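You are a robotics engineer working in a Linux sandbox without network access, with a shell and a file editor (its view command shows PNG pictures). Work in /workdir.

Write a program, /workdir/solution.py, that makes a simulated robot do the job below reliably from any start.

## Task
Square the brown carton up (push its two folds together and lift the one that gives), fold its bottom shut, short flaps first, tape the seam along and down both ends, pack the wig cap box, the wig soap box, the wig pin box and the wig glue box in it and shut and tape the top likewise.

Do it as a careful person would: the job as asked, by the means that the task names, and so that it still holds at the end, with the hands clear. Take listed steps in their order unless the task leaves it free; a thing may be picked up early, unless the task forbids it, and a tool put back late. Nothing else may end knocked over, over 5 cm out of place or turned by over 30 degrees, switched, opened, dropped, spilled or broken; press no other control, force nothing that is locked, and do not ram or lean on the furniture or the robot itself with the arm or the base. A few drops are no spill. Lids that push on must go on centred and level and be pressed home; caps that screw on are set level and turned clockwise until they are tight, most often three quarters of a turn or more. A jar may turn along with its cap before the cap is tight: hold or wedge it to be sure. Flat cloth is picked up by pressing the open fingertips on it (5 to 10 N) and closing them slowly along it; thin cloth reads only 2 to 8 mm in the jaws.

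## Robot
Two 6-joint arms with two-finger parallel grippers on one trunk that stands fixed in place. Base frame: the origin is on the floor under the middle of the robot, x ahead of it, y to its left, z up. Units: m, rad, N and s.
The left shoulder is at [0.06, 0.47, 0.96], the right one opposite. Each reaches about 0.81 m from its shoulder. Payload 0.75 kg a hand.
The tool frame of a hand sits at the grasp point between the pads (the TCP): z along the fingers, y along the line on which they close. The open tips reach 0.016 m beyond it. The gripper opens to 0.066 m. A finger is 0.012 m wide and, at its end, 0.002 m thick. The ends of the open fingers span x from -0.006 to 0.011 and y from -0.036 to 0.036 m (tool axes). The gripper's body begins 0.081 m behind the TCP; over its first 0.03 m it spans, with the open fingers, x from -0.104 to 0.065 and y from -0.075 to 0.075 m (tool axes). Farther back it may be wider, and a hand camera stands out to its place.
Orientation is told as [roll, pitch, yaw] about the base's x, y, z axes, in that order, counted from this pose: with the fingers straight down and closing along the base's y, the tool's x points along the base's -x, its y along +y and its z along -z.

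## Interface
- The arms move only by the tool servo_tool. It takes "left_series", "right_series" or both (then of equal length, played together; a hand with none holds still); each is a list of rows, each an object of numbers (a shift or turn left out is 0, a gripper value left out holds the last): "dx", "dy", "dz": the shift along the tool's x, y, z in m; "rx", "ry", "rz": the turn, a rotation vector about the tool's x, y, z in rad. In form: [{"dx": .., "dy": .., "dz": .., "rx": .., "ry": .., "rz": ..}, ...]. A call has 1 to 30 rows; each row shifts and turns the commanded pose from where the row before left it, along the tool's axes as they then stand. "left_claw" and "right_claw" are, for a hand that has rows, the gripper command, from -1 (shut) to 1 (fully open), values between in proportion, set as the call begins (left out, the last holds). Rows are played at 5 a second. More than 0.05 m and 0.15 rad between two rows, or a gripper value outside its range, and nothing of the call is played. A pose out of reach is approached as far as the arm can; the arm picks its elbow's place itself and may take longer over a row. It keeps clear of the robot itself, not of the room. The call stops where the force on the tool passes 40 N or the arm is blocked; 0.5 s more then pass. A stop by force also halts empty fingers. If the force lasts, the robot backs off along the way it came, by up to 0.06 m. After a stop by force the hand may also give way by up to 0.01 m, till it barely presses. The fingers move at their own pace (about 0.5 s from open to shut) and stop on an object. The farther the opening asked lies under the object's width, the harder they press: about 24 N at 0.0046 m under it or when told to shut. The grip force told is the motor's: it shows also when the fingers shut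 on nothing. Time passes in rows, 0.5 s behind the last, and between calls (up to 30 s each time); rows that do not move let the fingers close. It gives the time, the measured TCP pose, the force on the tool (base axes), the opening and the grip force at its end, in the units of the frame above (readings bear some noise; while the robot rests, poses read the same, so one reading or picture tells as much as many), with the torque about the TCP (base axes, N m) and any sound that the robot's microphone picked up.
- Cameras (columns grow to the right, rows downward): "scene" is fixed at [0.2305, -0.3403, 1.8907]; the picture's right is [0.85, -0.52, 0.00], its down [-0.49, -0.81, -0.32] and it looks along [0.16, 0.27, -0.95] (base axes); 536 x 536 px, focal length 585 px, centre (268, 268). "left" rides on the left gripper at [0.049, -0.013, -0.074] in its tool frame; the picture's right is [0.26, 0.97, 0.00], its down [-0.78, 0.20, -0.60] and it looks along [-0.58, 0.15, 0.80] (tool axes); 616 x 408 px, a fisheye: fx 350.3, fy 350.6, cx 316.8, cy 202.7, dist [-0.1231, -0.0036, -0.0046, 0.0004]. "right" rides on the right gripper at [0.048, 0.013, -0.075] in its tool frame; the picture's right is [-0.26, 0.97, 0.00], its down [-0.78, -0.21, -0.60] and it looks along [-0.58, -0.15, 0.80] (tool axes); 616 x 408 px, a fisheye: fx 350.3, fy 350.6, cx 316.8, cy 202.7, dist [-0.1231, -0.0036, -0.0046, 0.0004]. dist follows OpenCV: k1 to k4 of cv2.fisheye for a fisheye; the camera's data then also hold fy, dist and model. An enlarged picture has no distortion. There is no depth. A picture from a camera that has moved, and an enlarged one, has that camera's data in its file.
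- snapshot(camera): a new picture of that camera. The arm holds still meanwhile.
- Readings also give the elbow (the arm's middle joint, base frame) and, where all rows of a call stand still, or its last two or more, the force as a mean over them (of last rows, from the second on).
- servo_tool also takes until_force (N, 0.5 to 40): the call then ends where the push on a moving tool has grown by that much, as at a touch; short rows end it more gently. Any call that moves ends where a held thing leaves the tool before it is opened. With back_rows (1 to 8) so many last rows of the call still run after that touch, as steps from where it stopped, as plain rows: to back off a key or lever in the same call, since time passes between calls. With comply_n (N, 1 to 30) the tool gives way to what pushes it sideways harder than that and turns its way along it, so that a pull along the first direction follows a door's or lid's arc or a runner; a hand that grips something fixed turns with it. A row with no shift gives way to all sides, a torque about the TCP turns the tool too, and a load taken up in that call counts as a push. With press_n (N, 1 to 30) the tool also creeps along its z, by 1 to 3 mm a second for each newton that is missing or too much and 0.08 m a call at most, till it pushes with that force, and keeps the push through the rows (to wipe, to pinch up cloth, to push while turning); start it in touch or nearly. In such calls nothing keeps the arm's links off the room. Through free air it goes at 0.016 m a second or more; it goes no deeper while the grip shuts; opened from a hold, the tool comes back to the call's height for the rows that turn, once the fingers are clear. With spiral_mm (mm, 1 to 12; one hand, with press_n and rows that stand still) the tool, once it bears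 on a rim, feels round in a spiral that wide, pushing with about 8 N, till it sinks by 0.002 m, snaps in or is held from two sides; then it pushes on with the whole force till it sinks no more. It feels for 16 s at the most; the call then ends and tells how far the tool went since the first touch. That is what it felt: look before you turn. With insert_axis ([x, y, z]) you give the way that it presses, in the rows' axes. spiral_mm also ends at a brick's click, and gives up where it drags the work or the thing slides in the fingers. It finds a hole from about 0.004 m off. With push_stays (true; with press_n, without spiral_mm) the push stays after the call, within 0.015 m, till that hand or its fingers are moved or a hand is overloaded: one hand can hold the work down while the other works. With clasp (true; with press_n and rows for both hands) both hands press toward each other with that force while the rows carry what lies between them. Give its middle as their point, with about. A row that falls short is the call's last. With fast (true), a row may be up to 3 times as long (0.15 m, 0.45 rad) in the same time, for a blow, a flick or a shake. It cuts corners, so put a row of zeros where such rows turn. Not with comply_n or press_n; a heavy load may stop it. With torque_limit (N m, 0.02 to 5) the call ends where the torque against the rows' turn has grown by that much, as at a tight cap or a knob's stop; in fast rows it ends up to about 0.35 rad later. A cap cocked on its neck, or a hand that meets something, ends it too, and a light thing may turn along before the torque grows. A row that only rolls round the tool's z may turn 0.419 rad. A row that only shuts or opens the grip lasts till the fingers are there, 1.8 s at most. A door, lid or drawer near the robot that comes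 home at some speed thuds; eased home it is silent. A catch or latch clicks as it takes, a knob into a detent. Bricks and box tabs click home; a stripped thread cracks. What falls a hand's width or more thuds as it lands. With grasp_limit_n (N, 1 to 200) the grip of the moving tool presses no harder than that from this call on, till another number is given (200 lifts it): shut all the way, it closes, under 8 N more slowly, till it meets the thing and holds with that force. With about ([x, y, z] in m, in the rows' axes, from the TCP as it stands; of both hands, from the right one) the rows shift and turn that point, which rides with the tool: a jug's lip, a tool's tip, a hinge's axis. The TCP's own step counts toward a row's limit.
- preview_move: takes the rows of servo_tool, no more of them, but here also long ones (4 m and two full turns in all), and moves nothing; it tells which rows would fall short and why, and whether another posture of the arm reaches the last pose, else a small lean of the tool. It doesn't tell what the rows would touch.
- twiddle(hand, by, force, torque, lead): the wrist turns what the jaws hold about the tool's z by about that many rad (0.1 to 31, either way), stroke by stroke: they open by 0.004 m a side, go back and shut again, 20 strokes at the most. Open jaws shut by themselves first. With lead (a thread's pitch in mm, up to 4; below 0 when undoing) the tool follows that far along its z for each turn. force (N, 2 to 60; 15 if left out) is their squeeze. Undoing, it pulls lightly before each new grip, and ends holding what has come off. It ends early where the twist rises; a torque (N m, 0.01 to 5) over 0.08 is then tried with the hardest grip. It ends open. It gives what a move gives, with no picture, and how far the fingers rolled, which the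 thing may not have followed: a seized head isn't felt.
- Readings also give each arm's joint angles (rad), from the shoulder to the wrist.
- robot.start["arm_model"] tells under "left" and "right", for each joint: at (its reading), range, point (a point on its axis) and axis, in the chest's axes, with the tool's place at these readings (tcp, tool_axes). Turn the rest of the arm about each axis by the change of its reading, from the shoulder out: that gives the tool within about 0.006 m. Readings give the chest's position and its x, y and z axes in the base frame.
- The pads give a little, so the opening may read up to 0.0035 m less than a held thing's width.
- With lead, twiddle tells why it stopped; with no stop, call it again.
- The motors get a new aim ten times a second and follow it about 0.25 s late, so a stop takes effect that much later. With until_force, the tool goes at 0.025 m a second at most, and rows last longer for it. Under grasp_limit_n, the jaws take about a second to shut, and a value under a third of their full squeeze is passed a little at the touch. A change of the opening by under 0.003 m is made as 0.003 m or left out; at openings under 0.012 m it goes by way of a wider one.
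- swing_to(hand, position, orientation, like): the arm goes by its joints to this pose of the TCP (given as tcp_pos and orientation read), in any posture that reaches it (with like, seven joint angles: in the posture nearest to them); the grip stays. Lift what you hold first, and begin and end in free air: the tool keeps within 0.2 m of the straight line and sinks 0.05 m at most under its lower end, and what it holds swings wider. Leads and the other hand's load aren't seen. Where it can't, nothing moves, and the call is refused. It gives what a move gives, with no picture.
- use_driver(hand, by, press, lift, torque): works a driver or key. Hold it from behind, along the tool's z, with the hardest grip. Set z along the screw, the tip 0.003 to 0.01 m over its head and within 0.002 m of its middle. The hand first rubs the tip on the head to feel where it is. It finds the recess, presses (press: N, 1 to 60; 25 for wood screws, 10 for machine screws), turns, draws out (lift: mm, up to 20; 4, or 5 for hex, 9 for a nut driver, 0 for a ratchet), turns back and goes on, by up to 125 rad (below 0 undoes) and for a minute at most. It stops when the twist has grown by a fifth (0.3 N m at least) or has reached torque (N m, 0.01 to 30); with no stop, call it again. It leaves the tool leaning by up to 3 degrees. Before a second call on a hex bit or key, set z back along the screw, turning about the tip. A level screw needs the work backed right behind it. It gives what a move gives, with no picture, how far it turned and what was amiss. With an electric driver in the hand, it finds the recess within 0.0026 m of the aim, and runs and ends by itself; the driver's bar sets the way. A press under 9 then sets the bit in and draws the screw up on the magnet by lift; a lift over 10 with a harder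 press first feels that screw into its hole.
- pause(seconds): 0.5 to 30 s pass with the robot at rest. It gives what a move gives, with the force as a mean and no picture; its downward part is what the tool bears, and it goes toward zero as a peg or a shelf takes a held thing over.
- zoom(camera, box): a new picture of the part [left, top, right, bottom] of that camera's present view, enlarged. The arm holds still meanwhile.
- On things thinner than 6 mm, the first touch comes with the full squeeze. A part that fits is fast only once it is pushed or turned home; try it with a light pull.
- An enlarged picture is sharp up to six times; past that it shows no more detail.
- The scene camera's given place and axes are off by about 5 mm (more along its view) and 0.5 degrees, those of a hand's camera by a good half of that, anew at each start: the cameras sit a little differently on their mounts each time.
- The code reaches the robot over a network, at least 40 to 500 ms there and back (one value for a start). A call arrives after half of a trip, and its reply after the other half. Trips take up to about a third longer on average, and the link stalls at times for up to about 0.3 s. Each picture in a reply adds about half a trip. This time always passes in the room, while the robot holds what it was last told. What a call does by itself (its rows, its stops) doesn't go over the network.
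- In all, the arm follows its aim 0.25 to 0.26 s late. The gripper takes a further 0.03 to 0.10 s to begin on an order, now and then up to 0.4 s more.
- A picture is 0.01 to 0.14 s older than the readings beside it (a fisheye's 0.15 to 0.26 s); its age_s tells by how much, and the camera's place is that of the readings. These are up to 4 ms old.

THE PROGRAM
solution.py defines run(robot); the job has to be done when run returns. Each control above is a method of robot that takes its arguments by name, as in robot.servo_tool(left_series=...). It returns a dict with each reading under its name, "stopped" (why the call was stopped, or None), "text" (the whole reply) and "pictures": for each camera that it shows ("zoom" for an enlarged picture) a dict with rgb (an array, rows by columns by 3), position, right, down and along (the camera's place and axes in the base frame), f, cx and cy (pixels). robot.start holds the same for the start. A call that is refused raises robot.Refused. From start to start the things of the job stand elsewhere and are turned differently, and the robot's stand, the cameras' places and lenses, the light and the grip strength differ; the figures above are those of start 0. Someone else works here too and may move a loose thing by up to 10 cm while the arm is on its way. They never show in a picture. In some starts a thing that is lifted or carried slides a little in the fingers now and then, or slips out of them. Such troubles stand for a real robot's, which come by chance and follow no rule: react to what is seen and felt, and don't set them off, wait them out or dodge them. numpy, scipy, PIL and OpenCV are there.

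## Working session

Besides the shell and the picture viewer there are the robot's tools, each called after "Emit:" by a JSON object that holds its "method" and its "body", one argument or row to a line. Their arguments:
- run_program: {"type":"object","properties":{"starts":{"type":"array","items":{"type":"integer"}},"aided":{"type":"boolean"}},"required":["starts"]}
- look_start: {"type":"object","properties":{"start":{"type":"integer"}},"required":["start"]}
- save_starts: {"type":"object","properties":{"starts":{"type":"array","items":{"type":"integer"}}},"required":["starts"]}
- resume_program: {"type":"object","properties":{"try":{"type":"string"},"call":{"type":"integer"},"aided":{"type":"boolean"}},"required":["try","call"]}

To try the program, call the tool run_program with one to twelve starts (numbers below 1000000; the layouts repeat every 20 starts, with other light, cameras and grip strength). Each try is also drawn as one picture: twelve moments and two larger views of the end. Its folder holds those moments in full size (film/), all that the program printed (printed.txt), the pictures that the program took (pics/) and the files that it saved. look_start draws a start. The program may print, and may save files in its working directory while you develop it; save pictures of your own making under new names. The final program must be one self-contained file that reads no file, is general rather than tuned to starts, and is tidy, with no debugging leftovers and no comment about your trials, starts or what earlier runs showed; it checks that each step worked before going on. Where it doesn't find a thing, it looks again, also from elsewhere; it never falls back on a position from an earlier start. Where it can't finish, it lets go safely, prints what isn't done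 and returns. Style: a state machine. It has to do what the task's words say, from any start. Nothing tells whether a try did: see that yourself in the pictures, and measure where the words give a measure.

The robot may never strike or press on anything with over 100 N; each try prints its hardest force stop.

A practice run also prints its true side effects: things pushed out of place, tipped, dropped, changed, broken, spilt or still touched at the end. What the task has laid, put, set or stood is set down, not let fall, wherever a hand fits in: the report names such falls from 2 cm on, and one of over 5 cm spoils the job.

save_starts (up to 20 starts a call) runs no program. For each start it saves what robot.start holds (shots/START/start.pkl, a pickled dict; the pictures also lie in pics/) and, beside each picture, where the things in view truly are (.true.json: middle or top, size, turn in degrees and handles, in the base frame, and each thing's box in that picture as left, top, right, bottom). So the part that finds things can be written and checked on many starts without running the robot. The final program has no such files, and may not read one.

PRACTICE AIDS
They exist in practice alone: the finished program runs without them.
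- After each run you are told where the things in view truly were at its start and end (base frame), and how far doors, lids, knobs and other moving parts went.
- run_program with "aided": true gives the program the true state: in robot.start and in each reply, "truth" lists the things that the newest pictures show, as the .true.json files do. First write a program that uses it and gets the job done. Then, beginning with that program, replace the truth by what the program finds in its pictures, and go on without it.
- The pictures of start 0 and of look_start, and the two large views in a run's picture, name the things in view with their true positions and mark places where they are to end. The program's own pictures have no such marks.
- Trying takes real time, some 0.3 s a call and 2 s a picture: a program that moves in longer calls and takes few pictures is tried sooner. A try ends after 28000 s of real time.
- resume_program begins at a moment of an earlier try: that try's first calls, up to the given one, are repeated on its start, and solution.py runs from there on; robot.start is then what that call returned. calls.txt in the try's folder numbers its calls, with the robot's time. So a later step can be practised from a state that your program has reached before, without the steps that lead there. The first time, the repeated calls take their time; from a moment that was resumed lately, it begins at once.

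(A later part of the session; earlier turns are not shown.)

```bash
cd /workdir; cat > solution.py <<'E'
import numpy as np
from PIL import Image
def proj(c,p):
    d=np.array(p)-c['position']
    z=d@c['along']
    return c['cx']+c['f']*(d@c['right'])/z, c['cy']+c['f']*(d@c['down'])/z, z
def run(robot):
    c=robot.start['pictures']['scene']
    T={t['name']:t for t in robot.start['truth']}
    print(T.keys())
    r=robot.servo_tool(left_series=[dict(dz=-0.02,dx=0.02)]*5,right_series=[dict(dz=-0.02,dx=0.02)]*5)
    print(r['text']); print(r.keys(), r['pictures'].keys())
    r=robot.servo_tool(left_series=[dict()]*2,right_series=[dict()]*2)
    print(r['text'])
    r=robot.servo_tool(left_series=[dict()]*2,right_series=[dict()]*2)
    print(r['text'])
    r=robot.snapshot(camera='scene')
    print(r['text']); print(r.keys(), r['pictures'].keys())
    T.update({t['name']:t for t in r['truth']})
    cc=np.array(T['brown carton inside']['top'])
    g=np.array(T['red tape gun']['centre']) if 'red tape gun' in T else cc+[0.05,0.25,-0.045]
    for nm,p,s in (('gun',g,0.19),('head',g+[0.1,0,0],0.085),('card',cc+[0.32,-0.07,0.05],0.25)):
        u,v,z=proj(c,p); h=s*c['f']/z
        b=[max(0,u-h),max(0,v-h),min(536,u+h),min(536,v+h)]
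        r=robot.zoom(camera='scene',box=[int(x) for x in b])
        print(nm,r['text'],{k:(v if k!='rgb' else v.shape) for k,v in r['pictures']['zoom'].items()})
        Image.fromarray(r['pictures']['zoom']['rgb']).save(nm+'.png')
E
```

```text
(no output)
```

Emit:
{"method": "run_program", "body": {
  "starts": [0,4,10,11],
  "aided": true
}}

```text
start 0: the program ran to its end; ended at 5 s after 7 calls; force stops 0; side effects: none; picture: runs/002_start0/film.png
truly, at the start (base frame, m): wig cap box middle [0.391, -0.276, 0.761], turned -79.0 degrees; brown carton inside top [0.455, 0.165, 0.818], turned -90.0 degrees; wig soap box middle [0.475, -0.256, 0.76], turned -78.0 degrees; wig pin box middle [0.555, -0.238, 0.758], turned -76.0 degrees; wig glue box middle [0.625, -0.222, 0.759], turned -75.0 degrees; brown carton front bottom flap middle [0.411, 0.165, 0.742], turned to 0.0 degrees (shut 90.0, open 0.0); brown carton left bottom flap middle [0.415, 0.2, 0.748], turned to 0.0 degrees (shut 90.0, open 0.0); brown carton back bottom flap middle [0.411, 0.015, 0.751], turned to 0.0 degrees (shut 90.0, open 0.0); brown carton left wall middle [0.5, 0.2, 0.748], turned to 2.0 degrees (shut 90.0, open 0.0); brown carton back wall middle [0.5, 0.015, 0.751], turned to 178.0 degrees (shut 90.0, open 0.0); brown carton right wall middle [0.5, -0.02, 0.744], turned to 2.0 degrees (shut 90.0, open 0.0); brown carton left top flap middle [0.585, 0.2, 0.748], turned to 0.0 degrees (shut 90.0, open 0.0); brown carton front top flap middle [0.589, 0.165, 0.742], turned to 0.0 degrees (shut 90.0, open 0.0); brown carton back top flap middle [0.589, 0.015, 0.751], turned to 0.0 degrees (shut 90.0, open 0.0); red tape gun middle [0.501, 0.411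, 0.773], turned 3.0 degrees; packing tray middle [0.505, 0.411, 0.745], turned -87.0 degrees
truly, at the end (base frame, m): wig cap box middle [0.391, -0.276, 0.761], turned -79.0 degrees; brown carton inside top [0.455, 0.165, 0.818], turned -90.0 degrees; wig soap box middle [0.475, -0.256, 0.76], turned -78.0 degrees; wig pin box middle [0.555, -0.238, 0.758], turned -76.0 degrees; wig glue box middle [0.625, -0.222, 0.759], turned -75.0 degrees; brown carton back bottom flap middle [0.411, 0.015, 0.751], turned to 0.0 degrees (shut 90.0, open 0.0); brown carton front bottom flap middle [0.411, 0.165, 0.742], turned to 0.0 degrees (shut 90.0, open 0.0); brown carton left bottom flap middle [0.415, 0.2, 0.748], turned to 0.0 degrees (shut 90.0, open 0.0); brown carton right bottom flap middle [0.415, -0.02, 0.744], turned to -0.0 degrees (shut 90.0, open 0.0)
truly, parts that move: brown carton front bottom flap turns from 90 (shut) to 0 (open) degrees: 0 at the start, 0 to 0 on the way, 0 at the end; brown carton left bottom flap turns from 90 (shut) to 0 (open) degrees: 0 at the start, 0 to 0 on the way, 0 at the end; brown carton back bottom flap turns from 90 (shut) to 0 (open) degrees: 0 at the start, 0 to 0 on the way, 0 at the end; brown carton left wall turns from 90 (shut) to 0 (open) degrees: 2 at the start, 2 to 2 on the way, 2 at the end; brown carton back wall turns from 90 (shut) to 0 (open) degrees: 178 at the start, 178 to 178 on the way, 178 at the end; brown carton right wall turns from 90 (shut) to 0 (open) degrees: 2 at the start, 2 to 2 on the way, 2 at the end; brown carton left top flap turns from 90 (shut) to 0 (open) degrees: 0 at the start, 0 to 0 on the way, 0 at the end; brown carton front top flap turns from 90 (shut) to 0 (open) degrees: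 0 at the start, 0 to 0 on the way, 0 at the end

right_orientation: [0.049, 0.031, 0.0]
right_contact_force: [2.2, -0.5, -7.9]
right_mean force: [1.26, 0.11, -8.38]
right_wrist_torque: [-0.26, -0.28, -0.02]
right_grip_width: 0.066
right_grip_force: 0.1
right_joint angles: [-0.976, -0.133, 0.0, 1.538, 0.002, 1.796, -0.976]
right_elbow: [0.0709, -0.486, 1.2649]
left joints allow a turn about the tool's z of: [4.014, -1.92]
right joints allow a turn about the tool's z of: [4.014, -1.92]
chest position: [0.0001, 0.0001, 0.9599]
chest axes: [[1.0, 0.0, 0.0], [0.0, 1.0, 0.0], [0.0, 0.0, 1.0]]
time: 3.6
left_tcp_pos: [0.2384, 0.1063, 1.115]
left_orientation: [0.033, 0.016, -0.002]
left_contact_force: [1.3, -1.1, -7.6]
left_mean force: [1.08, -0.55, -7.54]
left_wrist_torque: [-0.31, -0.17, -0.06]
left_grip_width: 0.066
left_grip_force: 0.1
left_joint angles: [1.114, 0.213, 0.0, 1.108, 0.0, 1.857, 1.112]
left_elbow: [0.114, 0.361, 1.241]
right_tcp_pos: [0.2303, -0.7211, 1.1159]
right_orientation: [0.049, 0.031, 0.0]
right_contact_force: [2.4, -1.8, -7.1]
right_mean force: [1.93, -0.72, -7.44]
right_wrist_torque: [-0.24, -0.23, -0.02]
right_grip_width: 0.066
right_grip_force: 0.1
right_joint angles: [-0.976, -0.134, 0.0, 1.536, 0.0, 1.796, -0.976]
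right_elbow: [0.0709, -0.486, 1.2649]
left joints allow a turn about the tool's z of: [4.014, -1.92]
right joints allow a turn about the tool's z of: [4.014, -1.92]
chest position: [0.0001, 0.0001, 0.9599]
chest axes: [[1.0, 0.0, 0.0], [0.0, 1.0, 0.0], [0.0, 0.0, 1.0]]
taken
dict_keys(['stopped', 'text', 'taken', 'truth', 'pictures']) dict_keys(['scene'])
gun 3.15 times; it has an f, cx and cy of its own {'position': array([ 0.2305, -0.3403,  1.8907]), 'right': array([ 0.8545, -0.5195,  0.    ]), 'down': array([-0.4928, -0.8106, -0.3163]), 'along': array([ 0.1643,  0.2703, -0.9486]), 'f': 1844.8, 'cx': 495.0, 'cy': 816.6, 'age_s': 0.035, 'rgb': (536, 536, 3)}
head 7.05 times; it has an f, cx and cy of its own {'position': array([ 0.2305, -0.3403,  1.8907]), 'right': array([ 0.8545, -0.5195,  0.    ]), 'down': array([-0.4928, -0.8106, -0.3163]), 'along': array([ 0.1643,  0.2703, -0.9486]), 'f': 4126.6, 'cx': 504.3, 'cy': 1636.2, 'age_s': 0.051, 'rgb': (536, 536, 3)}
card 2.15 times; it has an f, cx and cy of its own {'position': array([ 0.2305, -0.3403,  1.8907]), 'right': array([ 0.8545, -0.5195,  0.    ]), 'down': array([-0.4928, -0.8106, -0.3163]), 'along': array([ 0.1643,  0.2703, -0.9486]), 'f': 1259.5, 'cx': 12.9, 'cy': 576.9, 'age_s': 0.041, 'rgb': (536, 536, 3)}

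start 4: the program ran to its end; ended at 6 s after 7 calls; force stops 0; side effects: none; picture: runs/002_start4/film.png
truly, at the start (base frame, m): brown carton middle [0.45, 0.215, 0.742], turned -90.0 degrees; wig cap box middle [0.344, -0.198, 0.761], turned -81.0 degrees; brown carton inside top [0.405, 0.215, 0.818], turned -90.0 degrees; wig soap box middle [0.429, -0.18, 0.76], turned -79.0 degrees; wig pin box middle [0.509, -0.164, 0.758], turned -78.0 degrees; wig glue box middle [0.58, -0.15, 0.759], turned -76.0 degrees; brown carton left bottom flap middle [0.365, 0.25, 0.748], turned to 0.0 degrees (shut 90.0, open 0.0); brown carton front bottom flap middle [0.361, 0.215, 0.742], turned to 0.0 degrees (shut 90.0, open 0.0); brown carton left wall middle [0.45, 0.25, 0.748], turned to 2.0 degrees (shut 90.0, open 0.0); brown carton right bottom flap middle [0.365, 0.03, 0.744], turned to -0.0 degrees (shut 90.0, open 0.0); order tray middle [0.462, -0.174, 0.745], turned -78.0 degrees; brown carton back bottom flap middle [0.361, 0.065, 0.751], turned to 0.0 degrees (shut 90.0, open 0.0); brown carton left top flap middle [0.535, 0.25, 0.748], turned to 0.0 degrees (shut 90.0, open 0.0); brown carton front top flap middle [0.539, 0.215, 0.742], turned to 0.0 degrees (shut 90.0, open 0.0); brown carton back wall middle [0.45, 0.065, 0.751], turned to 178.0 degrees (shut 90.0, open 0.0); red tape gun middle [0.455, 0.478, 0.773], turned -8.0 degrees
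truly, at the end (base frame, m): brown carton middle [0.45, 0.215, 0.742], turned -90.0 degrees; wig cap box middle [0.344, -0.198, 0.761], turned -81.0 degrees; brown carton inside top [0.405, 0.215, 0.818], turned -90.0 degrees; wig soap box middle [0.429, -0.18, 0.76], turned -79.0 degrees; wig pin box middle [0.509, -0.164, 0.758], turned -78.0 degrees; wig glue box middle [0.58, -0.15, 0.759], turned -76.0 degrees; brown carton left bottom flap middle [0.365, 0.25, 0.748], turned to 0.0 degrees (shut 90.0, open 0.0); brown carton front bottom flap middle [0.361, 0.215, 0.742], turned to 0.0 degrees (shut 90.0, open 0.0); brown carton left wall middle [0.45, 0.25, 0.748], turned to 2.0 degrees (shut 90.0, open 0.0); brown carton back bottom flap middle [0.361, 0.065, 0.751], turned to 0.0 degrees (shut 90.0, open 0.0); order tray middle [0.462, -0.174, 0.745], turned -78.0 degrees
truly, parts that move: brown carton left bottom flap turns from 90 (shut) to 0 (open) degrees: 0 at the start, 0 to 0 on the way, 0 at the end; brown carton front bottom flap turns from 90 (shut) to 0 (open) degrees: 0 at the start, 0 to 0 on the way, 0 at the end; brown carton left wall turns from 90 (shut) to 0 (open) degrees: 2 at the start, 2 to 2 on the way, 2 at the end; brown carton right bottom flap turns from 90 (shut) to 0 (open) degrees: -0 at the start, -0 to -0 on the way, -0 at the end; brown carton back bottom flap turns from 90 (shut) to 0 (open) degrees: 0 at the start, 0 to 0 on the way, 0 at the end; brown carton left top flap turns from 90 (shut) to 0 (open) degrees: 0 at the start, 0 to 0 on the way, 0 at the end; brown carton front top flap turns from 90 (shut) to 0 (open) degrees: 0 at the start, 0 to 0 on the way, 0 at the end; brown carton back wall turns from 90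 (shut) to 0 (open) degrees: 178 at the start, 178 to 178 on the way, 178 at the end
p_pos: [0.2395, -0.1054, 1.1195]
right_orientation: [-0.026, 0.014, 0.004]
right_contact_force: [5.0, 7.6, -1.7]
right_mean force: [3.99, 5.84, -2.88]
right_wrist_torque: [0.21, -0.01, 0.02]
right_grip_width: 0.0659
right_grip_force: 0.1
right_joint angles: [1.112, 0.218, 0.0, 1.086, 0.002, 1.868, 1.108]
right_elbow: [0.1139, -0.36, 1.24]
left joints allow a turn about the tool's z of: [3.84, -2.269]
right joints allow a turn about the tool's z of: [1.92, -4.014]
chest position: [0.0001, 0.0, 0.96]
chest axes: [[1.0, 0.0, 0.0], [0.0, 1.0, 0.0], [0.0, 0.0, 1.0]]
time: 4.0
left_tcp_pos: [0.2716, 0.2509, 1.1277]
left_orientation: [0.021, 0.021, -0.003]
left_contact_force: [1.7, -0.5, -6.4]
left_mean force: [1.7, -0.31, -7.17]
left_wrist_torque: [-0.26, -0.21, -0.01]
left_grip_width: 0.0659
left_grip_force: 0.0
left_joint angles: [0.803, -0.14, 0.0, 1.503, 0.0, 1.81, 0.799]
left_elbow: [0.072, 0.4581, 1.265]
right_tcp_pos: [0.2394, -0.1054, 1.1198]
right_orientation: [-0.026, 0.014, 0.004]
right_contact_force: [3.8, 6.7, -2.4]
right_mean force: [3.93, 6.87, -1.6]
right_wrist_torque: [0.21, 0.0, 0.08]
right_grip_width: 0.0659
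right_grip_force: 0.2
right_joint angles: [1.114, 0.218, 0.0, 1.086, 0.002, 1.868, 1.108]
right_elbow: [0.1139, -0.36, 1.24]
left joints allow a turn about the tool's z of: [3.84, -2.269]
right joints allow a turn about the tool's z of: [1.92, -4.014]
chest position: [0.0001, 0.0, 0.96]
chest axes: [[1.0, 0.0, 0.0], [0.0, 1.0, 0.0], [0.0, 0.0, 1.0]]
taken
dict_keys(['stopped', 'text', 'taken', 'truth', 'pictures']) dict_keys(['scene'])
gun 1.73 times; it has an f, cx and cy of its own {'position': array([0.3401, 0.7967, 1.3659]), 'right': array([-0.9874, -0.1583,  0.    ]), 'down': array([-0.088 ,  0.5488, -0.8313]), 'along': array([ 0.1316, -0.8209, -0.5558]), 'f': 854.1, 'cx': 357.3, 'cy': 71.1, 'age_s': 0.027, 'rgb': (536, 536, 3)}
head 3.97 times; it has an f, cx and cy of its own {'position': array([0.3401, 0.7967, 1.3659]), 'right': array([-0.9874, -0.1583,  0.    ]), 'down': array([-0.088 ,  0.5488, -0.8313]), 'along': array([ 0.1316, -0.8209, -0.5558]), 'f': 1954.8, 'cx': 782.2, 'cy': -528.1, 'age_s': 0.039, 'rgb': (536, 536, 3)}
card 1.88 times; it has an f, cx and cy of its own {'position': array([0.3401, 0.7967, 1.3659]), 'right': array([-0.9874, -0.1583,  0.    ]), 'down': array([-0.088 ,  0.5488, -0.8313]), 'along': array([ 0.1316, -0.8209, -0.5558]), 'f': 926.0, 'cx': 504.0, 'cy': 244.5, 'age_s': 0.037, 'rgb': (536, 536, 3)}

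start 10: the program ran to its end; ended at 7 s after 7 calls; force stops 0; side effects: none; picture: runs/002_start10/film.png
truly, at the start (base frame, m): wig cap box middle [0.242, -0.18, 0.761], turned -96.0 degrees; brown carton inside top [0.301, 0.195, 0.818], turned -92.0 degrees; wig soap box middle [0.328, -0.186, 0.76], turned -95.0 degrees; wig pin box middle [0.41, -0.192, 0.758], turned -93.0 degrees; wig glue box middle [0.482, -0.197, 0.759], turned -92.0 degrees; brown carton left wall middle [0.347, 0.228, 0.748], turned to 2.0 degrees (shut 90.0, open 0.0); brown carton left top flap middle [0.432, 0.225, 0.748], turned to 0.0 degrees (shut 90.0, open 0.0); brown carton left bottom flap middle [0.262, 0.231, 0.748], turned to 0.0 degrees (shut 90.0, open 0.0); brown carton right bottom flap middle [0.254, 0.011, 0.744], turned to -0.0 degrees (shut 90.0, open 0.0); brown carton right wall middle [0.339, 0.008, 0.744], turned to 2.0 degrees (shut 90.0, open 0.0); brown carton front top flap middle [0.435, 0.19, 0.742], turned to 0.0 degrees (shut 90.0, open 0.0); brown carton front bottom flap middle [0.257, 0.196, 0.742], turned to 0.0 degrees (shut 90.0, open 0.0); brown carton back bottom flap middle [0.252, 0.047, 0.751], turned to 0.0 degrees (shut 90.0, open 0.0); brown carton back wall middle [0.34, 0.043, 0.751], turned to 178.0 degrees (shut 90.0, open 0.0); order tray middle [0.362, -0.189, 0.745], turned -94.0 degrees; brown carton right top flap middle [0.424, 0.005, 0.744], turned to -0.0 degrees (shut 90.0, open 0.0)
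truly, at the end (base frame, m): wig cap box middle [0.242, -0.18, 0.761], turned -96.0 degrees; brown carton inside top [0.301, 0.195, 0.818], turned -92.0 degrees; wig soap box middle [0.328, -0.186, 0.76], turned -95.0 degrees; wig pin box middle [0.41, -0.192, 0.758], turned -93.0 degrees; wig glue box middle [0.482, -0.197, 0.759], turned -92.0 degrees; brown carton left bottom flap middle [0.262, 0.231, 0.748], turned to 0.0 degrees (shut 90.0, open 0.0); brown carton front bottom flap middle [0.257, 0.196, 0.742], turned to 0.0 degrees (shut 90.0, open 0.0); brown carton left wall middle [0.347, 0.228, 0.748], turned to 2.0 degrees (shut 90.0, open 0.0); brown carton right bottom flap middle [0.254, 0.011, 0.744], turned to -0.0 degrees (shut 90.0, open 0.0); brown carton back bottom flap middle [0.252, 0.047, 0.751], turned to 0.0 degrees (shut 90.0, open 0.0); brown carton right wall middle [0.339, 0.008, 0.744], turned to 2.0 degrees (shut 90.0, open 0.0); brown carton back wall middle [0.34, 0.043, 0.751], turned to 178.0 degrees (shut 90.0, open 0.0); brown carton left top flap middle [0.432, 0.225, 0.748], turned to 0.0 degrees (shut 90.0, open 0.0); brown carton front top flap middle [0.435, 0.19, 0.742], turned to 0.0 degrees (shut 90.0, open 0.0); order tray middle [0.362, -0.189, 0.745], turned -94.0 degrees
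truly, parts that move: brown carton left wall turns from 90 (shut) to 0 (open) degrees: 2 at the start, 2 to 2 on the way, 2 at the end; brown carton left top flap turns from 90 (shut) to 0 (open) degrees: 0 at the start, 0 to 0 on the way, 0 at the end; brown carton left bottom flap turns from 90 (shut) to 0 (open) degrees: 0 at the start, 0 to 0 on the way, 0 at the end; brown carton right bottom flap turns from 90 (shut) to 0 (open) degrees: -0 at the start, -0 to -0 on the way, -0 at the end; brown carton right wall turns from 90 (shut) to 0 (open) degrees: 2 at the start, 2 to 2 on the way, 2 at the end; brown carton front top flap turns from 90 (shut) to 0 (open) degrees: 0 at the start, 0 to 0 on the way, 0 at the end; brown carton front bottom flap turns from 90 (shut) to 0 (open) degrees: 0 at the start, 0 to 0 on the way, 0 at the end; brown carton back bottom flap turns from 90 (shut) to 0 (open) degrees: 0 at the start, 0 to 0 on the way, 0 at the end
, 1.1144]
right_orientation: [-0.033, 0.01, -0.002]
right_contact_force: [2.7, 3.3, -4.2]
right_mean force: [1.59, 1.71, -6.47]
right_wrist_torque: [0.29, -0.03, 0.02]
right_grip_width: 0.066
right_grip_force: 0.0
right_joint angles: [1.276, 0.283, 0.0, 1.011, 0.0, 1.883, 1.276]
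right_elbow: [0.1009, -0.3349, 1.2319]
left joints allow a turn about the tool's z of: [3.84, -2.094]
right joints allow a turn about the tool's z of: [1.745, -4.189]
chest position: [0.0001, 0.0002, 0.9598]
chest axes: [[1.0, 0.0, 0.0], [0.0, 1.0, 0.0], [0.0, 0.0, 1.0]]
time: 4.3
left_tcp_pos: [0.248, 0.2333, 1.123]
left_orientation: [0.021, 0.016, 0.0]
left_contact_force: [2.3, -1.3, -6.0]
left_mean force: [1.98, -0.57, -6.97]
left_wrist_torque: [-0.26, -0.27, -0.09]
left_grip_width: 0.066
left_grip_force: 0.1
left_joint angles: [0.899, -0.154, 0.0, 1.532, 0.0, 1.789, 0.899]
left_elbow: [0.068, 0.4601, 1.2662]
right_tcp_pos: [0.1828, -0.0662, 1.1149]
right_orientation: [-0.031, 0.01, -0.002]
right_contact_force: [1.7, 3.6, -3.8]
right_mean force: [1.98, 4.0, -4.01]
right_wrist_torque: [0.23, -0.04, 0.05]
right_grip_width: 0.066
right_grip_force: 0.1
right_joint angles: [1.276, 0.281, 0.0, 1.011, 0.0, 1.883, 1.276]
right_elbow: [0.101, -0.3361, 1.2321]
left joints allow a turn about the tool's z of: [3.84, -2.094]
right joints allow a turn about the tool's z of: [1.745, -4.189]
chest position: [0.0001, 0.0002, 0.9598]
chest axes: [[1.0, 0.0, 0.0], [0.0, 1.0, 0.0], [0.0, 0.0, 1.0]]
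taken
dict_keys(['stopped', 'text', 'taken', 'truth', 'pictures']) dict_keys(['scene'])
gun 2.90 times; it has an f, cx and cy of its own {'position': array([-0.2063, -0.4012,  1.4993]), 'right': array([ 0.6812, -0.7321,  0.    ]), 'down': array([-0.5003, -0.4656, -0.73  ]), 'along': array([ 0.5344,  0.4973, -0.6834]), 'f': 1713.0, 'cx': 608.4, 'cy': 469.4, 'age_s': 0.036, 'rgb': (536, 536, 3)}
head 6.79 times; it has an f, cx and cy of its own {'position': array([-0.2063, -0.4012,  1.4993]), 'right': array([ 0.6812, -0.7321,  0.    ]), 'down': array([-0.5003, -0.4656, -0.73  ]), 'along': array([ 0.5344,  0.4973, -0.6834]), 'f': 4011.4, 'cx': 814.2, 'cy': 882.0, 'age_s': 0.034, 'rgb': (536, 536, 3)}
card 2.05 times; it has an f, cx and cy of its own {'position': array([-0.2063, -0.4012,  1.4993]), 'right': array([ 0.6812, -0.7321,  0.    ]), 'down': array([-0.5003, -0.4656, -0.73  ]), 'along': array([ 0.5344,  0.4973, -0.6834]), 'f': 1214.2, 'cx': 78.0, 'cy': 480.6, 'age_s': 0.055, 'rgb': (536, 536, 3)}

start 11: the program ran to its end; ended at 4 s after 7 calls; force stops 0; side effects: none; picture: runs/002_start11/film.png
truly, at the start (base frame, m): wig cap box middle [0.383, -0.179, 0.761], turned -101.0 degrees; brown carton inside top [0.455, 0.215, 0.818], turned -90.0 degrees; wig soap box middle [0.468, -0.192, 0.76], turned -99.0 degrees; wig pin box middle [0.549, -0.204, 0.758], turned -98.0 degrees; wig glue box middle [0.62, -0.215, 0.759], turned -96.0 degrees; brown carton left bottom flap middle [0.415, 0.25, 0.748], turned to 0.0 degrees (shut 90.0, open 0.0); brown carton front bottom flap middle [0.411, 0.215, 0.742], turned to 0.0 degrees (shut 90.0, open 0.0); brown carton left wall middle [0.5, 0.25, 0.748], turned to 2.0 degrees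 (shut 90.0, open 0.0); brown carton back bottom flap middle [0.411, 0.065, 0.751], turned to 0.0 degrees (shut 90.0, open 0.0); brown carton right bottom flap middle [0.415, 0.03, 0.744], turned to -0.0 degrees (shut 90.0, open 0.0); brown carton back wall middle [0.5, 0.065, 0.751], turned to 178.0 degrees (shut 90.0, open 0.0); brown carton left top flap middle [0.585, 0.25, 0.748], turned to 0.0 degrees (shut 90.0, open 0.0); brown carton front top flap middle [0.589, 0.215, 0.742], turned to 0.0 degrees (shut 90.0, open 0.0); brown carton right wall middle [0.5, 0.03, 0.744], turned to 2.0 degrees (shut 90.0, open 0.0); brown carton back top flap middle [0.589, 0.065, 0.751], turned to 0.0 degrees (shut 90.0, open 0.0); brown carton right top flap middle [0.585, 0.03, 0.744], turned to -0.0 degrees (shut 90.0, open 0.0)
truly, at the end (base frame, m): wig cap box middle [0.383, -0.179, 0.761], turned -101.0 degrees; brown carton inside top [0.455, 0.215, 0.818], turned -90.0 degrees; wig soap box middle [0.468, -0.192, 0.76], turned -99.0 degrees; wig pin box middle [0.549, -0.204, 0.758], turned -98.0 degrees; wig glue box middle [0.62, -0.215, 0.759], turned -96.0 degrees; brown carton left bottom flap middle [0.415, 0.25, 0.748], turned to 0.0 degrees (shut 90.0, open 0.0); brown carton front bottom flap middle [0.411, 0.215, 0.742], turned to 0.0 degrees (shut 90.0, open 0.0); brown carton back bottom flap middle [0.411, 0.065, 0.751], turned to 0.0 degrees (shut 90.0, open 0.0); brown carton left wall middle [0.5, 0.25, 0.748], turned to 2.0 degrees (shut 90.0, open 0.0); brown carton right bottom flap middle [0.415, 0.03, 0.744], turned to -0.0 degrees (shut 90.0, open 0.0); brown carton back wall middle [0.5, 0.065, 0.751], turned to 178.0 degrees (shut 90.0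, open 0.0)
truly, parts that move: brown carton left bottom flap turns from 90 (shut) to 0 (open) degrees: 0 at the start, 0 to 0 on the way, 0 at the end; brown carton front bottom flap turns from 90 (shut) to 0 (open) degrees: 0 at the start, 0 to 0 on the way, 0 at the end; brown carton left wall turns from 90 (shut) to 0 (open) degrees: 2 at the start, 2 to 2 on the way, 2 at the end; brown carton back bottom flap turns from 90 (shut) to 0 (open) degrees: 0 at the start, 0 to 0 on the way, 0 at the end; brown carton right bottom flap turns from 90 (shut) to 0 (open) degrees: -0 at the start, -0 to -0 on the way, -0 at the end; brown carton back wall turns from 90 (shut) to 0 (open) degrees: 178 at the start, 178 to 178 on the way, 178 at the end; brown carton left top flap turns from 90 (shut) to 0 (open) degrees: 0 at the start, 0 to 0 on the way, 0 at the end; brown carton front top flap turns from 90 (shut) to 0 (open) degrees: 0 at the start, 0 to 0 on the way, 0 at the end
ntation: [0.035, 0.038, 0.0]
right_contact_force: [-0.1, 0.6, -10.4]
right_mean force: [0.49, 1.17, -10.0]
right_wrist_torque: [-0.32, -0.29, -0.01]
right_grip_width: 0.0659
right_grip_force: 0.0
right_joint angles: [-0.846, -0.182, 0.0, 1.669, -0.005, 1.707, -0.846]
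right_elbow: [0.0631, -0.4731, 1.266]
left joints allow a turn about the tool's z of: [3.84, -2.094]
right joints allow a turn about the tool's z of: [3.84, -2.094]
chest position: [0.0001, 0.0001, 0.9601]
chest axes: [[1.0, 0.0, 0.0], [0.0, 1.0, 0.0], [0.0, 0.0, 1.0]]
time: 3.5
left_tcp_pos: [0.2645, 0.2088, 1.0936]
left_orientation: [0.023, 0.019, -0.002]
left_contact_force: [2.5, -0.9, -5.9]
left_mean force: [1.96, -0.96, -6.66]
left_wrist_torque: [-0.26, -0.15, -0.06]
left_grip_width: 0.0659
left_grip_force: 0.0
left_joint angles: [0.906, -0.066, 0.0, 1.538, 0.002, 1.702, 0.902]
left_elbow: [0.0839, 0.4392, 1.263]
right_tcp_pos: [0.2536, -0.6904, 1.0918]
right_orientation: [0.035, 0.037, 0.0]
right_contact_force: [1.6, 0.2, -8.7]
right_mean force: [0.96, 0.25, -8.58]
right_wrist_torque: [-0.3, -0.33, -0.01]
right_grip_width: 0.0659
right_grip_force: 0.0
right_joint angles: [-0.846, -0.182, 0.0, 1.667, -0.005, 1.707, -0.846]
right_elbow: [0.0631, -0.4731, 1.266]
left joints allow a turn about the tool's z of: [3.84, -2.094]
right joints allow a turn about the tool's z of: [3.84, -2.094]
chest position: [0.0001, 0.0001, 0.9601]
chest axes: [[1.0, 0.0, 0.0], [0.0, 1.0, 0.0], [0.0, 0.0, 1.0]]
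taken
dict_keys(['stopped', 'text', 'taken', 'truth', 'pictures']) dict_keys(['scene'])
gun 2.98 times; it has an f, cx and cy of its own {'position': array([ 0.2063, -0.768 ,  1.7117]), 'right': array([ 0.9572, -0.2895,  0.    ]), 'down': array([-0.2092, -0.6918, -0.6911]), 'along': array([ 0.2   ,  0.6615, -0.7228]), 'f': 2192.6, 'cx': 369.2, 'cy': 646.2, 'age_s': 0.045, 'rgb': (536, 536, 3)}
head 6.70 times; it has an f, cx and cy of its own {'position': array([ 0.2063, -0.768 ,  1.7117]), 'right': array([ 0.9572, -0.2895,  0.    ]), 'down': array([-0.2092, -0.6918, -0.6911]), 'along': array([ 0.2   ,  0.6615, -0.7228]), 'f': 4933.4, 'cx': 194.3, 'cy': 1172.5, 'age_s': 0.025, 'rgb': (536, 536, 3)}
card 1.94 times; it has an f, cx and cy of its own {'position': array([ 0.2063, -0.768 ,  1.7117]), 'right': array([ 0.9572, -0.2895,  0.    ]), 'down': array([-0.2092, -0.6918, -0.6911]), 'along': array([ 0.2   ,  0.6615, -0.7228]), 'f': 1424.8, 'cx': 17.4, 'cy': 448.9, 'age_s': 0.048, 'rgb': (536, 536, 3)}
```

```bash
cd /workdir; ls runs/002_start0 runs/002_start0/*/; head -c 1800 runs/002_start0/printed.txt; cat runs/002_start0/calls.txt; mkdir -p tools; cat > tools/mont.py <<'E'
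import sys
from PIL import Image, ImageDraw
def mont(out,cols,files,w=None):
    ims=[Image.open(f).convert('RGB') for f in files]
    if w: ims=[i.resize((w,int(i.height*w/i.width)),Image.LANCZOS) for i in ims]
    W=max(i.width for i in ims);H=max(i.height for i in ims)
    M=Image.new('RGB',(W*cols,H*((len(ims)+cols-1)//cols)))
    for k,i in enumerate(ims):
        M.paste(i,(W*(k%cols),H*(k//cols)))
        ImageDraw.Draw(M).text((W*(k%cols)+3,H*(k//cols)+3),'/'.join(files[k].split('/')[-2:])[-44:],fill=(255,255,0))
    M.save(out)
if __name__=='__main__':
    mont(sys.argv[1],int(sys.argv[2]),sys.argv[4:],int(sys.argv[3]) or None)
E
python3 tools/mont.py /tmp/m.png 3 0 runs/002_start{0,11}/{gun,head,card}.png runs/002_start4/{gun,head}.png runs/002_start10/head.png
```

```text
runs/002_start0:
calls.txt
card.png
film
film.png
gun.png
head.png
pics
printed.txt
solution.py

runs/002_start0/film/:
00_0s.png
01_0s.png
02_0s.png
03_4s.png
04_4s.png
05_4s.png
06_4s.png
07_4s.png
08_4s.png
09_5s.png
10_5s.png
11_5s.png

runs/002_start0/pics/:
000_left.json
000_left.png
000_right.json
000_right.png
000_scene.json
000_scene.png
004_scene.json
004_scene.png
005_zoom.json
005_zoom.png
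006_zoom.json
006_zoom.png
007_zoom.json
007_zoom.png
dict_keys(['wig cap box', 'brown carton inside', 'wig soap box', 'wig pin box', 'wig glue box', 'brown carton front bottom flap', 'brown carton left bottom flap', 'brown carton back bottom flap', 'brown carton left wall', 'brown carton back wall', 'brown carton right wall', 'brown carton left top flap', 'brown carton front top flap', 'brown carton back top flap', 'red tape gun', 'packing tray'])
time: 1.6
left_tcp_pos: [0.2393, 0.1067, 1.1131]
left_orientation: [0.035, 0.018, -0.003]
left_contact_force: [0.0, -0.5, -8.0]
left_wrist_torque: [-0.24, -0.12, -0.01]
left_grip_width: 0.066
left_grip_force: 0.1
left_joint angles: [1.112, 0.215, 0.0, 1.114, 0.0, 1.854, 1.108]
left_elbow: [0.1141, 0.361, 1.2401]
right_tcp_pos: [0.2312, -0.721, 1.1148]
right_orientation: [0.049, 0.031, 0.0]
right_contact_force: [1.1, -0.7, -7.5]
right_wrist_torque: [-0.21, -0.24, -0.01]
right_grip_width: 0.066
right_grip_force: 0.0
right_joint angles: [-0.974, -0.133, 0.0, 1.539, 0.002, 1.792, -0.974]
right_elbow: [0.0709, -0.486, 1.2649]
left joints allow a turn about the tool's z of: [4.014, -1.92]
right joints allow a turn about the tool's z of: [4.014, -1.92]
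chest position: [0.0001, 0.0001, 0.9599]
chest axes: [[1.0, 0.0, 0.0], [0.0, 1.0, 0.0], [0.0, 0.0, 1.0]]
dict_keys(['stopped', 'text', 'time', 'left_tcp_pos', 'left_orientation', 'left_contact_force', 'left_wrist_torque', 'left_grip_width', 'left_grip_force', 'left_joint angles', 'left_elbow', 'right_tcp_pos', 'right_orientation', 'right_contact_force', 'right_wrist_torque', 'right_grip_width', 'right_grip_force', 'right_joint angles', 'right_elbow', "left joints allow a turn about the tool's z of", "right joints allow a turn about the tool's z of", 'chest position', 'chest axes', 'truth', 'pictures']) dict_keys([])
time: 2.6
left_tcp_po1 1.6 s servo_tool
2 2.6 s servo_tool
3 3.6 s servo_tool
4 3.8 s snapshot
5 4.0 s zoom
6 4.3 s zoom
7 4.7 s zoom
```

View /tmp/m.png

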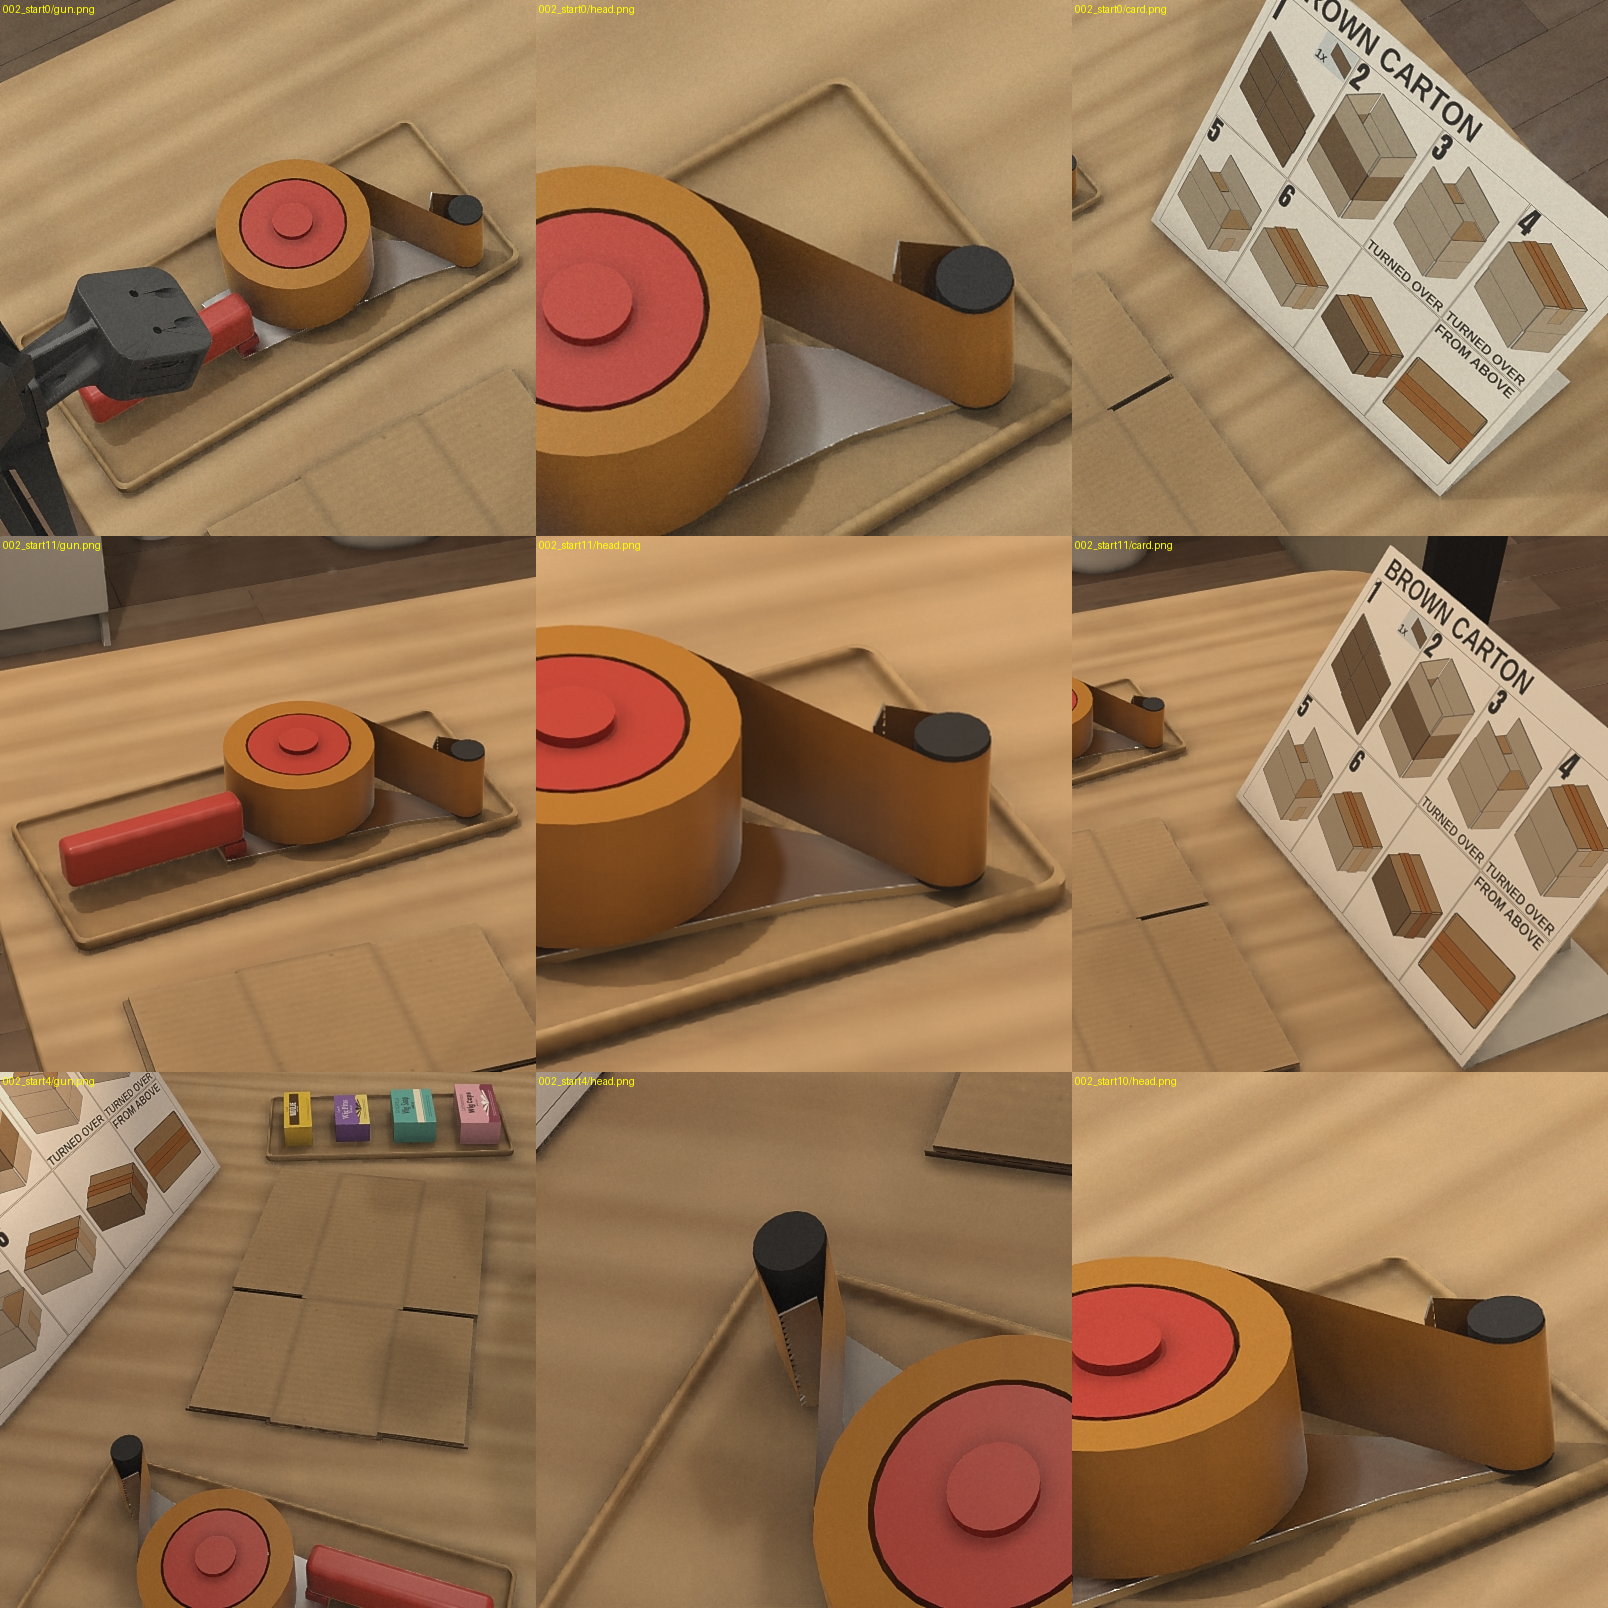

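```bash
cd /workdir; cat > tools/rect.py <<'E'
import json,numpy as np,cv2
from PIL import Image
def load(p):
    c=json.load(open(p.replace('.png','.json')))
    for k in('position','right','down','along'): c[k]=np.array(c[k])
    c['rgb']=np.array(Image.open(p).convert('RGB')); return c
def proj(c,P):
    d=np.asarray(P,float)-c['position']
    x,y,z=d@c['right'],d@c['down'],d@c['along']
    if c.get('model')=='fisheye':
        r=np.hypot(x,y)+1e-12; t=np.arctan2(r,z); k=c['dist']
        td=t*(1+k[0]*t**2+k[1]*t**4+k[2]*t**6+k[3]*t**8)
        return np.stack([c['cx']+c['f']*td*x/r,c['cy']+c['fy']*td*y/r],-1)
    return np.stack([c['cx']+c['f']*x/z,c['cy']+c.get('fy',c['f'])*y/z],-1)
def ray(c,u,v):
    x,y=(u-c['cx'])/c['f'],(v-c['cy'])/c.get('fy',c['f'])
    if c.get('model')=='fisheye':
        td=np.hypot(x,y);t=td;k=c['dist']
        for _ in range(30): t=td/(1+k[0]*t**2+k[1]*t**4+k[2]*t**6+k[3]*t**8)
        d=np.sin(t)*(x*c['right']+y*c['down'])/max(td,1e-9)+np.cos(t)*c['along']
    else: d=x*c['right']+y*c['down']+c['along']
    return d/np.linalg.norm(d)
def hit(c,u,v,z):
    d=ray(c,u,v); return c['position']+d*(z-c['position'][2])/d[2]
def plan(c,o,ex,ey,W,H,res):
    u,v=np.meshgrid(np.arange(W)-W/2,np.arange(H)-H/2)
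    P=np.array(o)+u[...,None]*res*np.array(ex)-v[...,None]*res*np.array(ey)
    m=proj(c,P).astype(np.float32)-0.5
    return cv2.remap(c['rgb'],m[...,0],m[...,1],cv2.INTER_CUBIC)
def grid(im,res,step=0.01):
    H,W=im.shape[:2]; o=im.copy()
    for k in range(-60,61):
        x=int(round(W/2+k*step/res)); y=int(round(H/2-k*step/res))
        col=(255,255,255) if k%5 else (0,255,255)
        cv2.line(o,(x,0),(x,H),col,1); cv2.line(o,(0,y),(W,y),col,1)
    o=cv2.addWeighted(o,0.25,im,0.75,0)
    for k in range(-60,61,5):
        x=int(round(W/2+k*step/res)); y=int(round(H/2-k*step/res))
        cv2.putText(o,str(int(round(k*step*1000))),(x+2,12),0,0.4,(0,0,255)); cv2.putText(o,str(int(round(k*step*1000))),(2,y-2),0,0.4,(0,0,255))
    return o
E
python3 - <<'E'
import sys; sys.path.insert(0,'tools')
from rect import *
import glob
out=[]
for st,f in ((11,'005'),(4,'005')):
    g=[t for ff in glob.glob(f'shots/{st}/pics/*.true.json') for t in json.load(open(ff))['things'] if t['name'] in('red tape gun','packing tray')]
    print(g[:2])
c=load('runs/002_start4/pics/005_zoom.png'); a=np.radians(-8)
out.append(grid(plan(c,[0.455,0.478,0.800],[np.cos(a),np.sin(a),0],[-np.sin(a),np.cos(a),0],1400,640,0.00025),0.00025))
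c=load('runs/002_start0/pics/005_zoom.png'); a=np.radians(3)
out.append(grid(plan(c,[0.501,0.411,0.800],[np.cos(a),np.sin(a),0],[-np.sin(a),np.cos(a),0],1400,640,0.00025),0.00025))
Image.fromarray(np.vstack(out)).save('/tmp/m.png')
E
```

```text
[]
[{'name': 'red tape gun', 'centre': [0.455, 0.478, 0.773], 'size': [0.307, 0.125, 0.058], 'yaw': -8.0, 'tilt': 0, 'foot_top_z': [0.744, 0.802], 'handles': [[0.36, 0.474, 0.773]], 'box': [126, 436, 347, 536]}, {'name': 'red tape gun', 'centre': [0.455, 0.478, 0.773], 'size': [0.307, 0.125, 0.058], 'yaw': -8.0, 'tilt': 0, 'foot_top_z': [0.744, 0.802], 'handles': [[0.36, 0.474, 0.773]], 'box': [621, 93, 641, 142]}]
```

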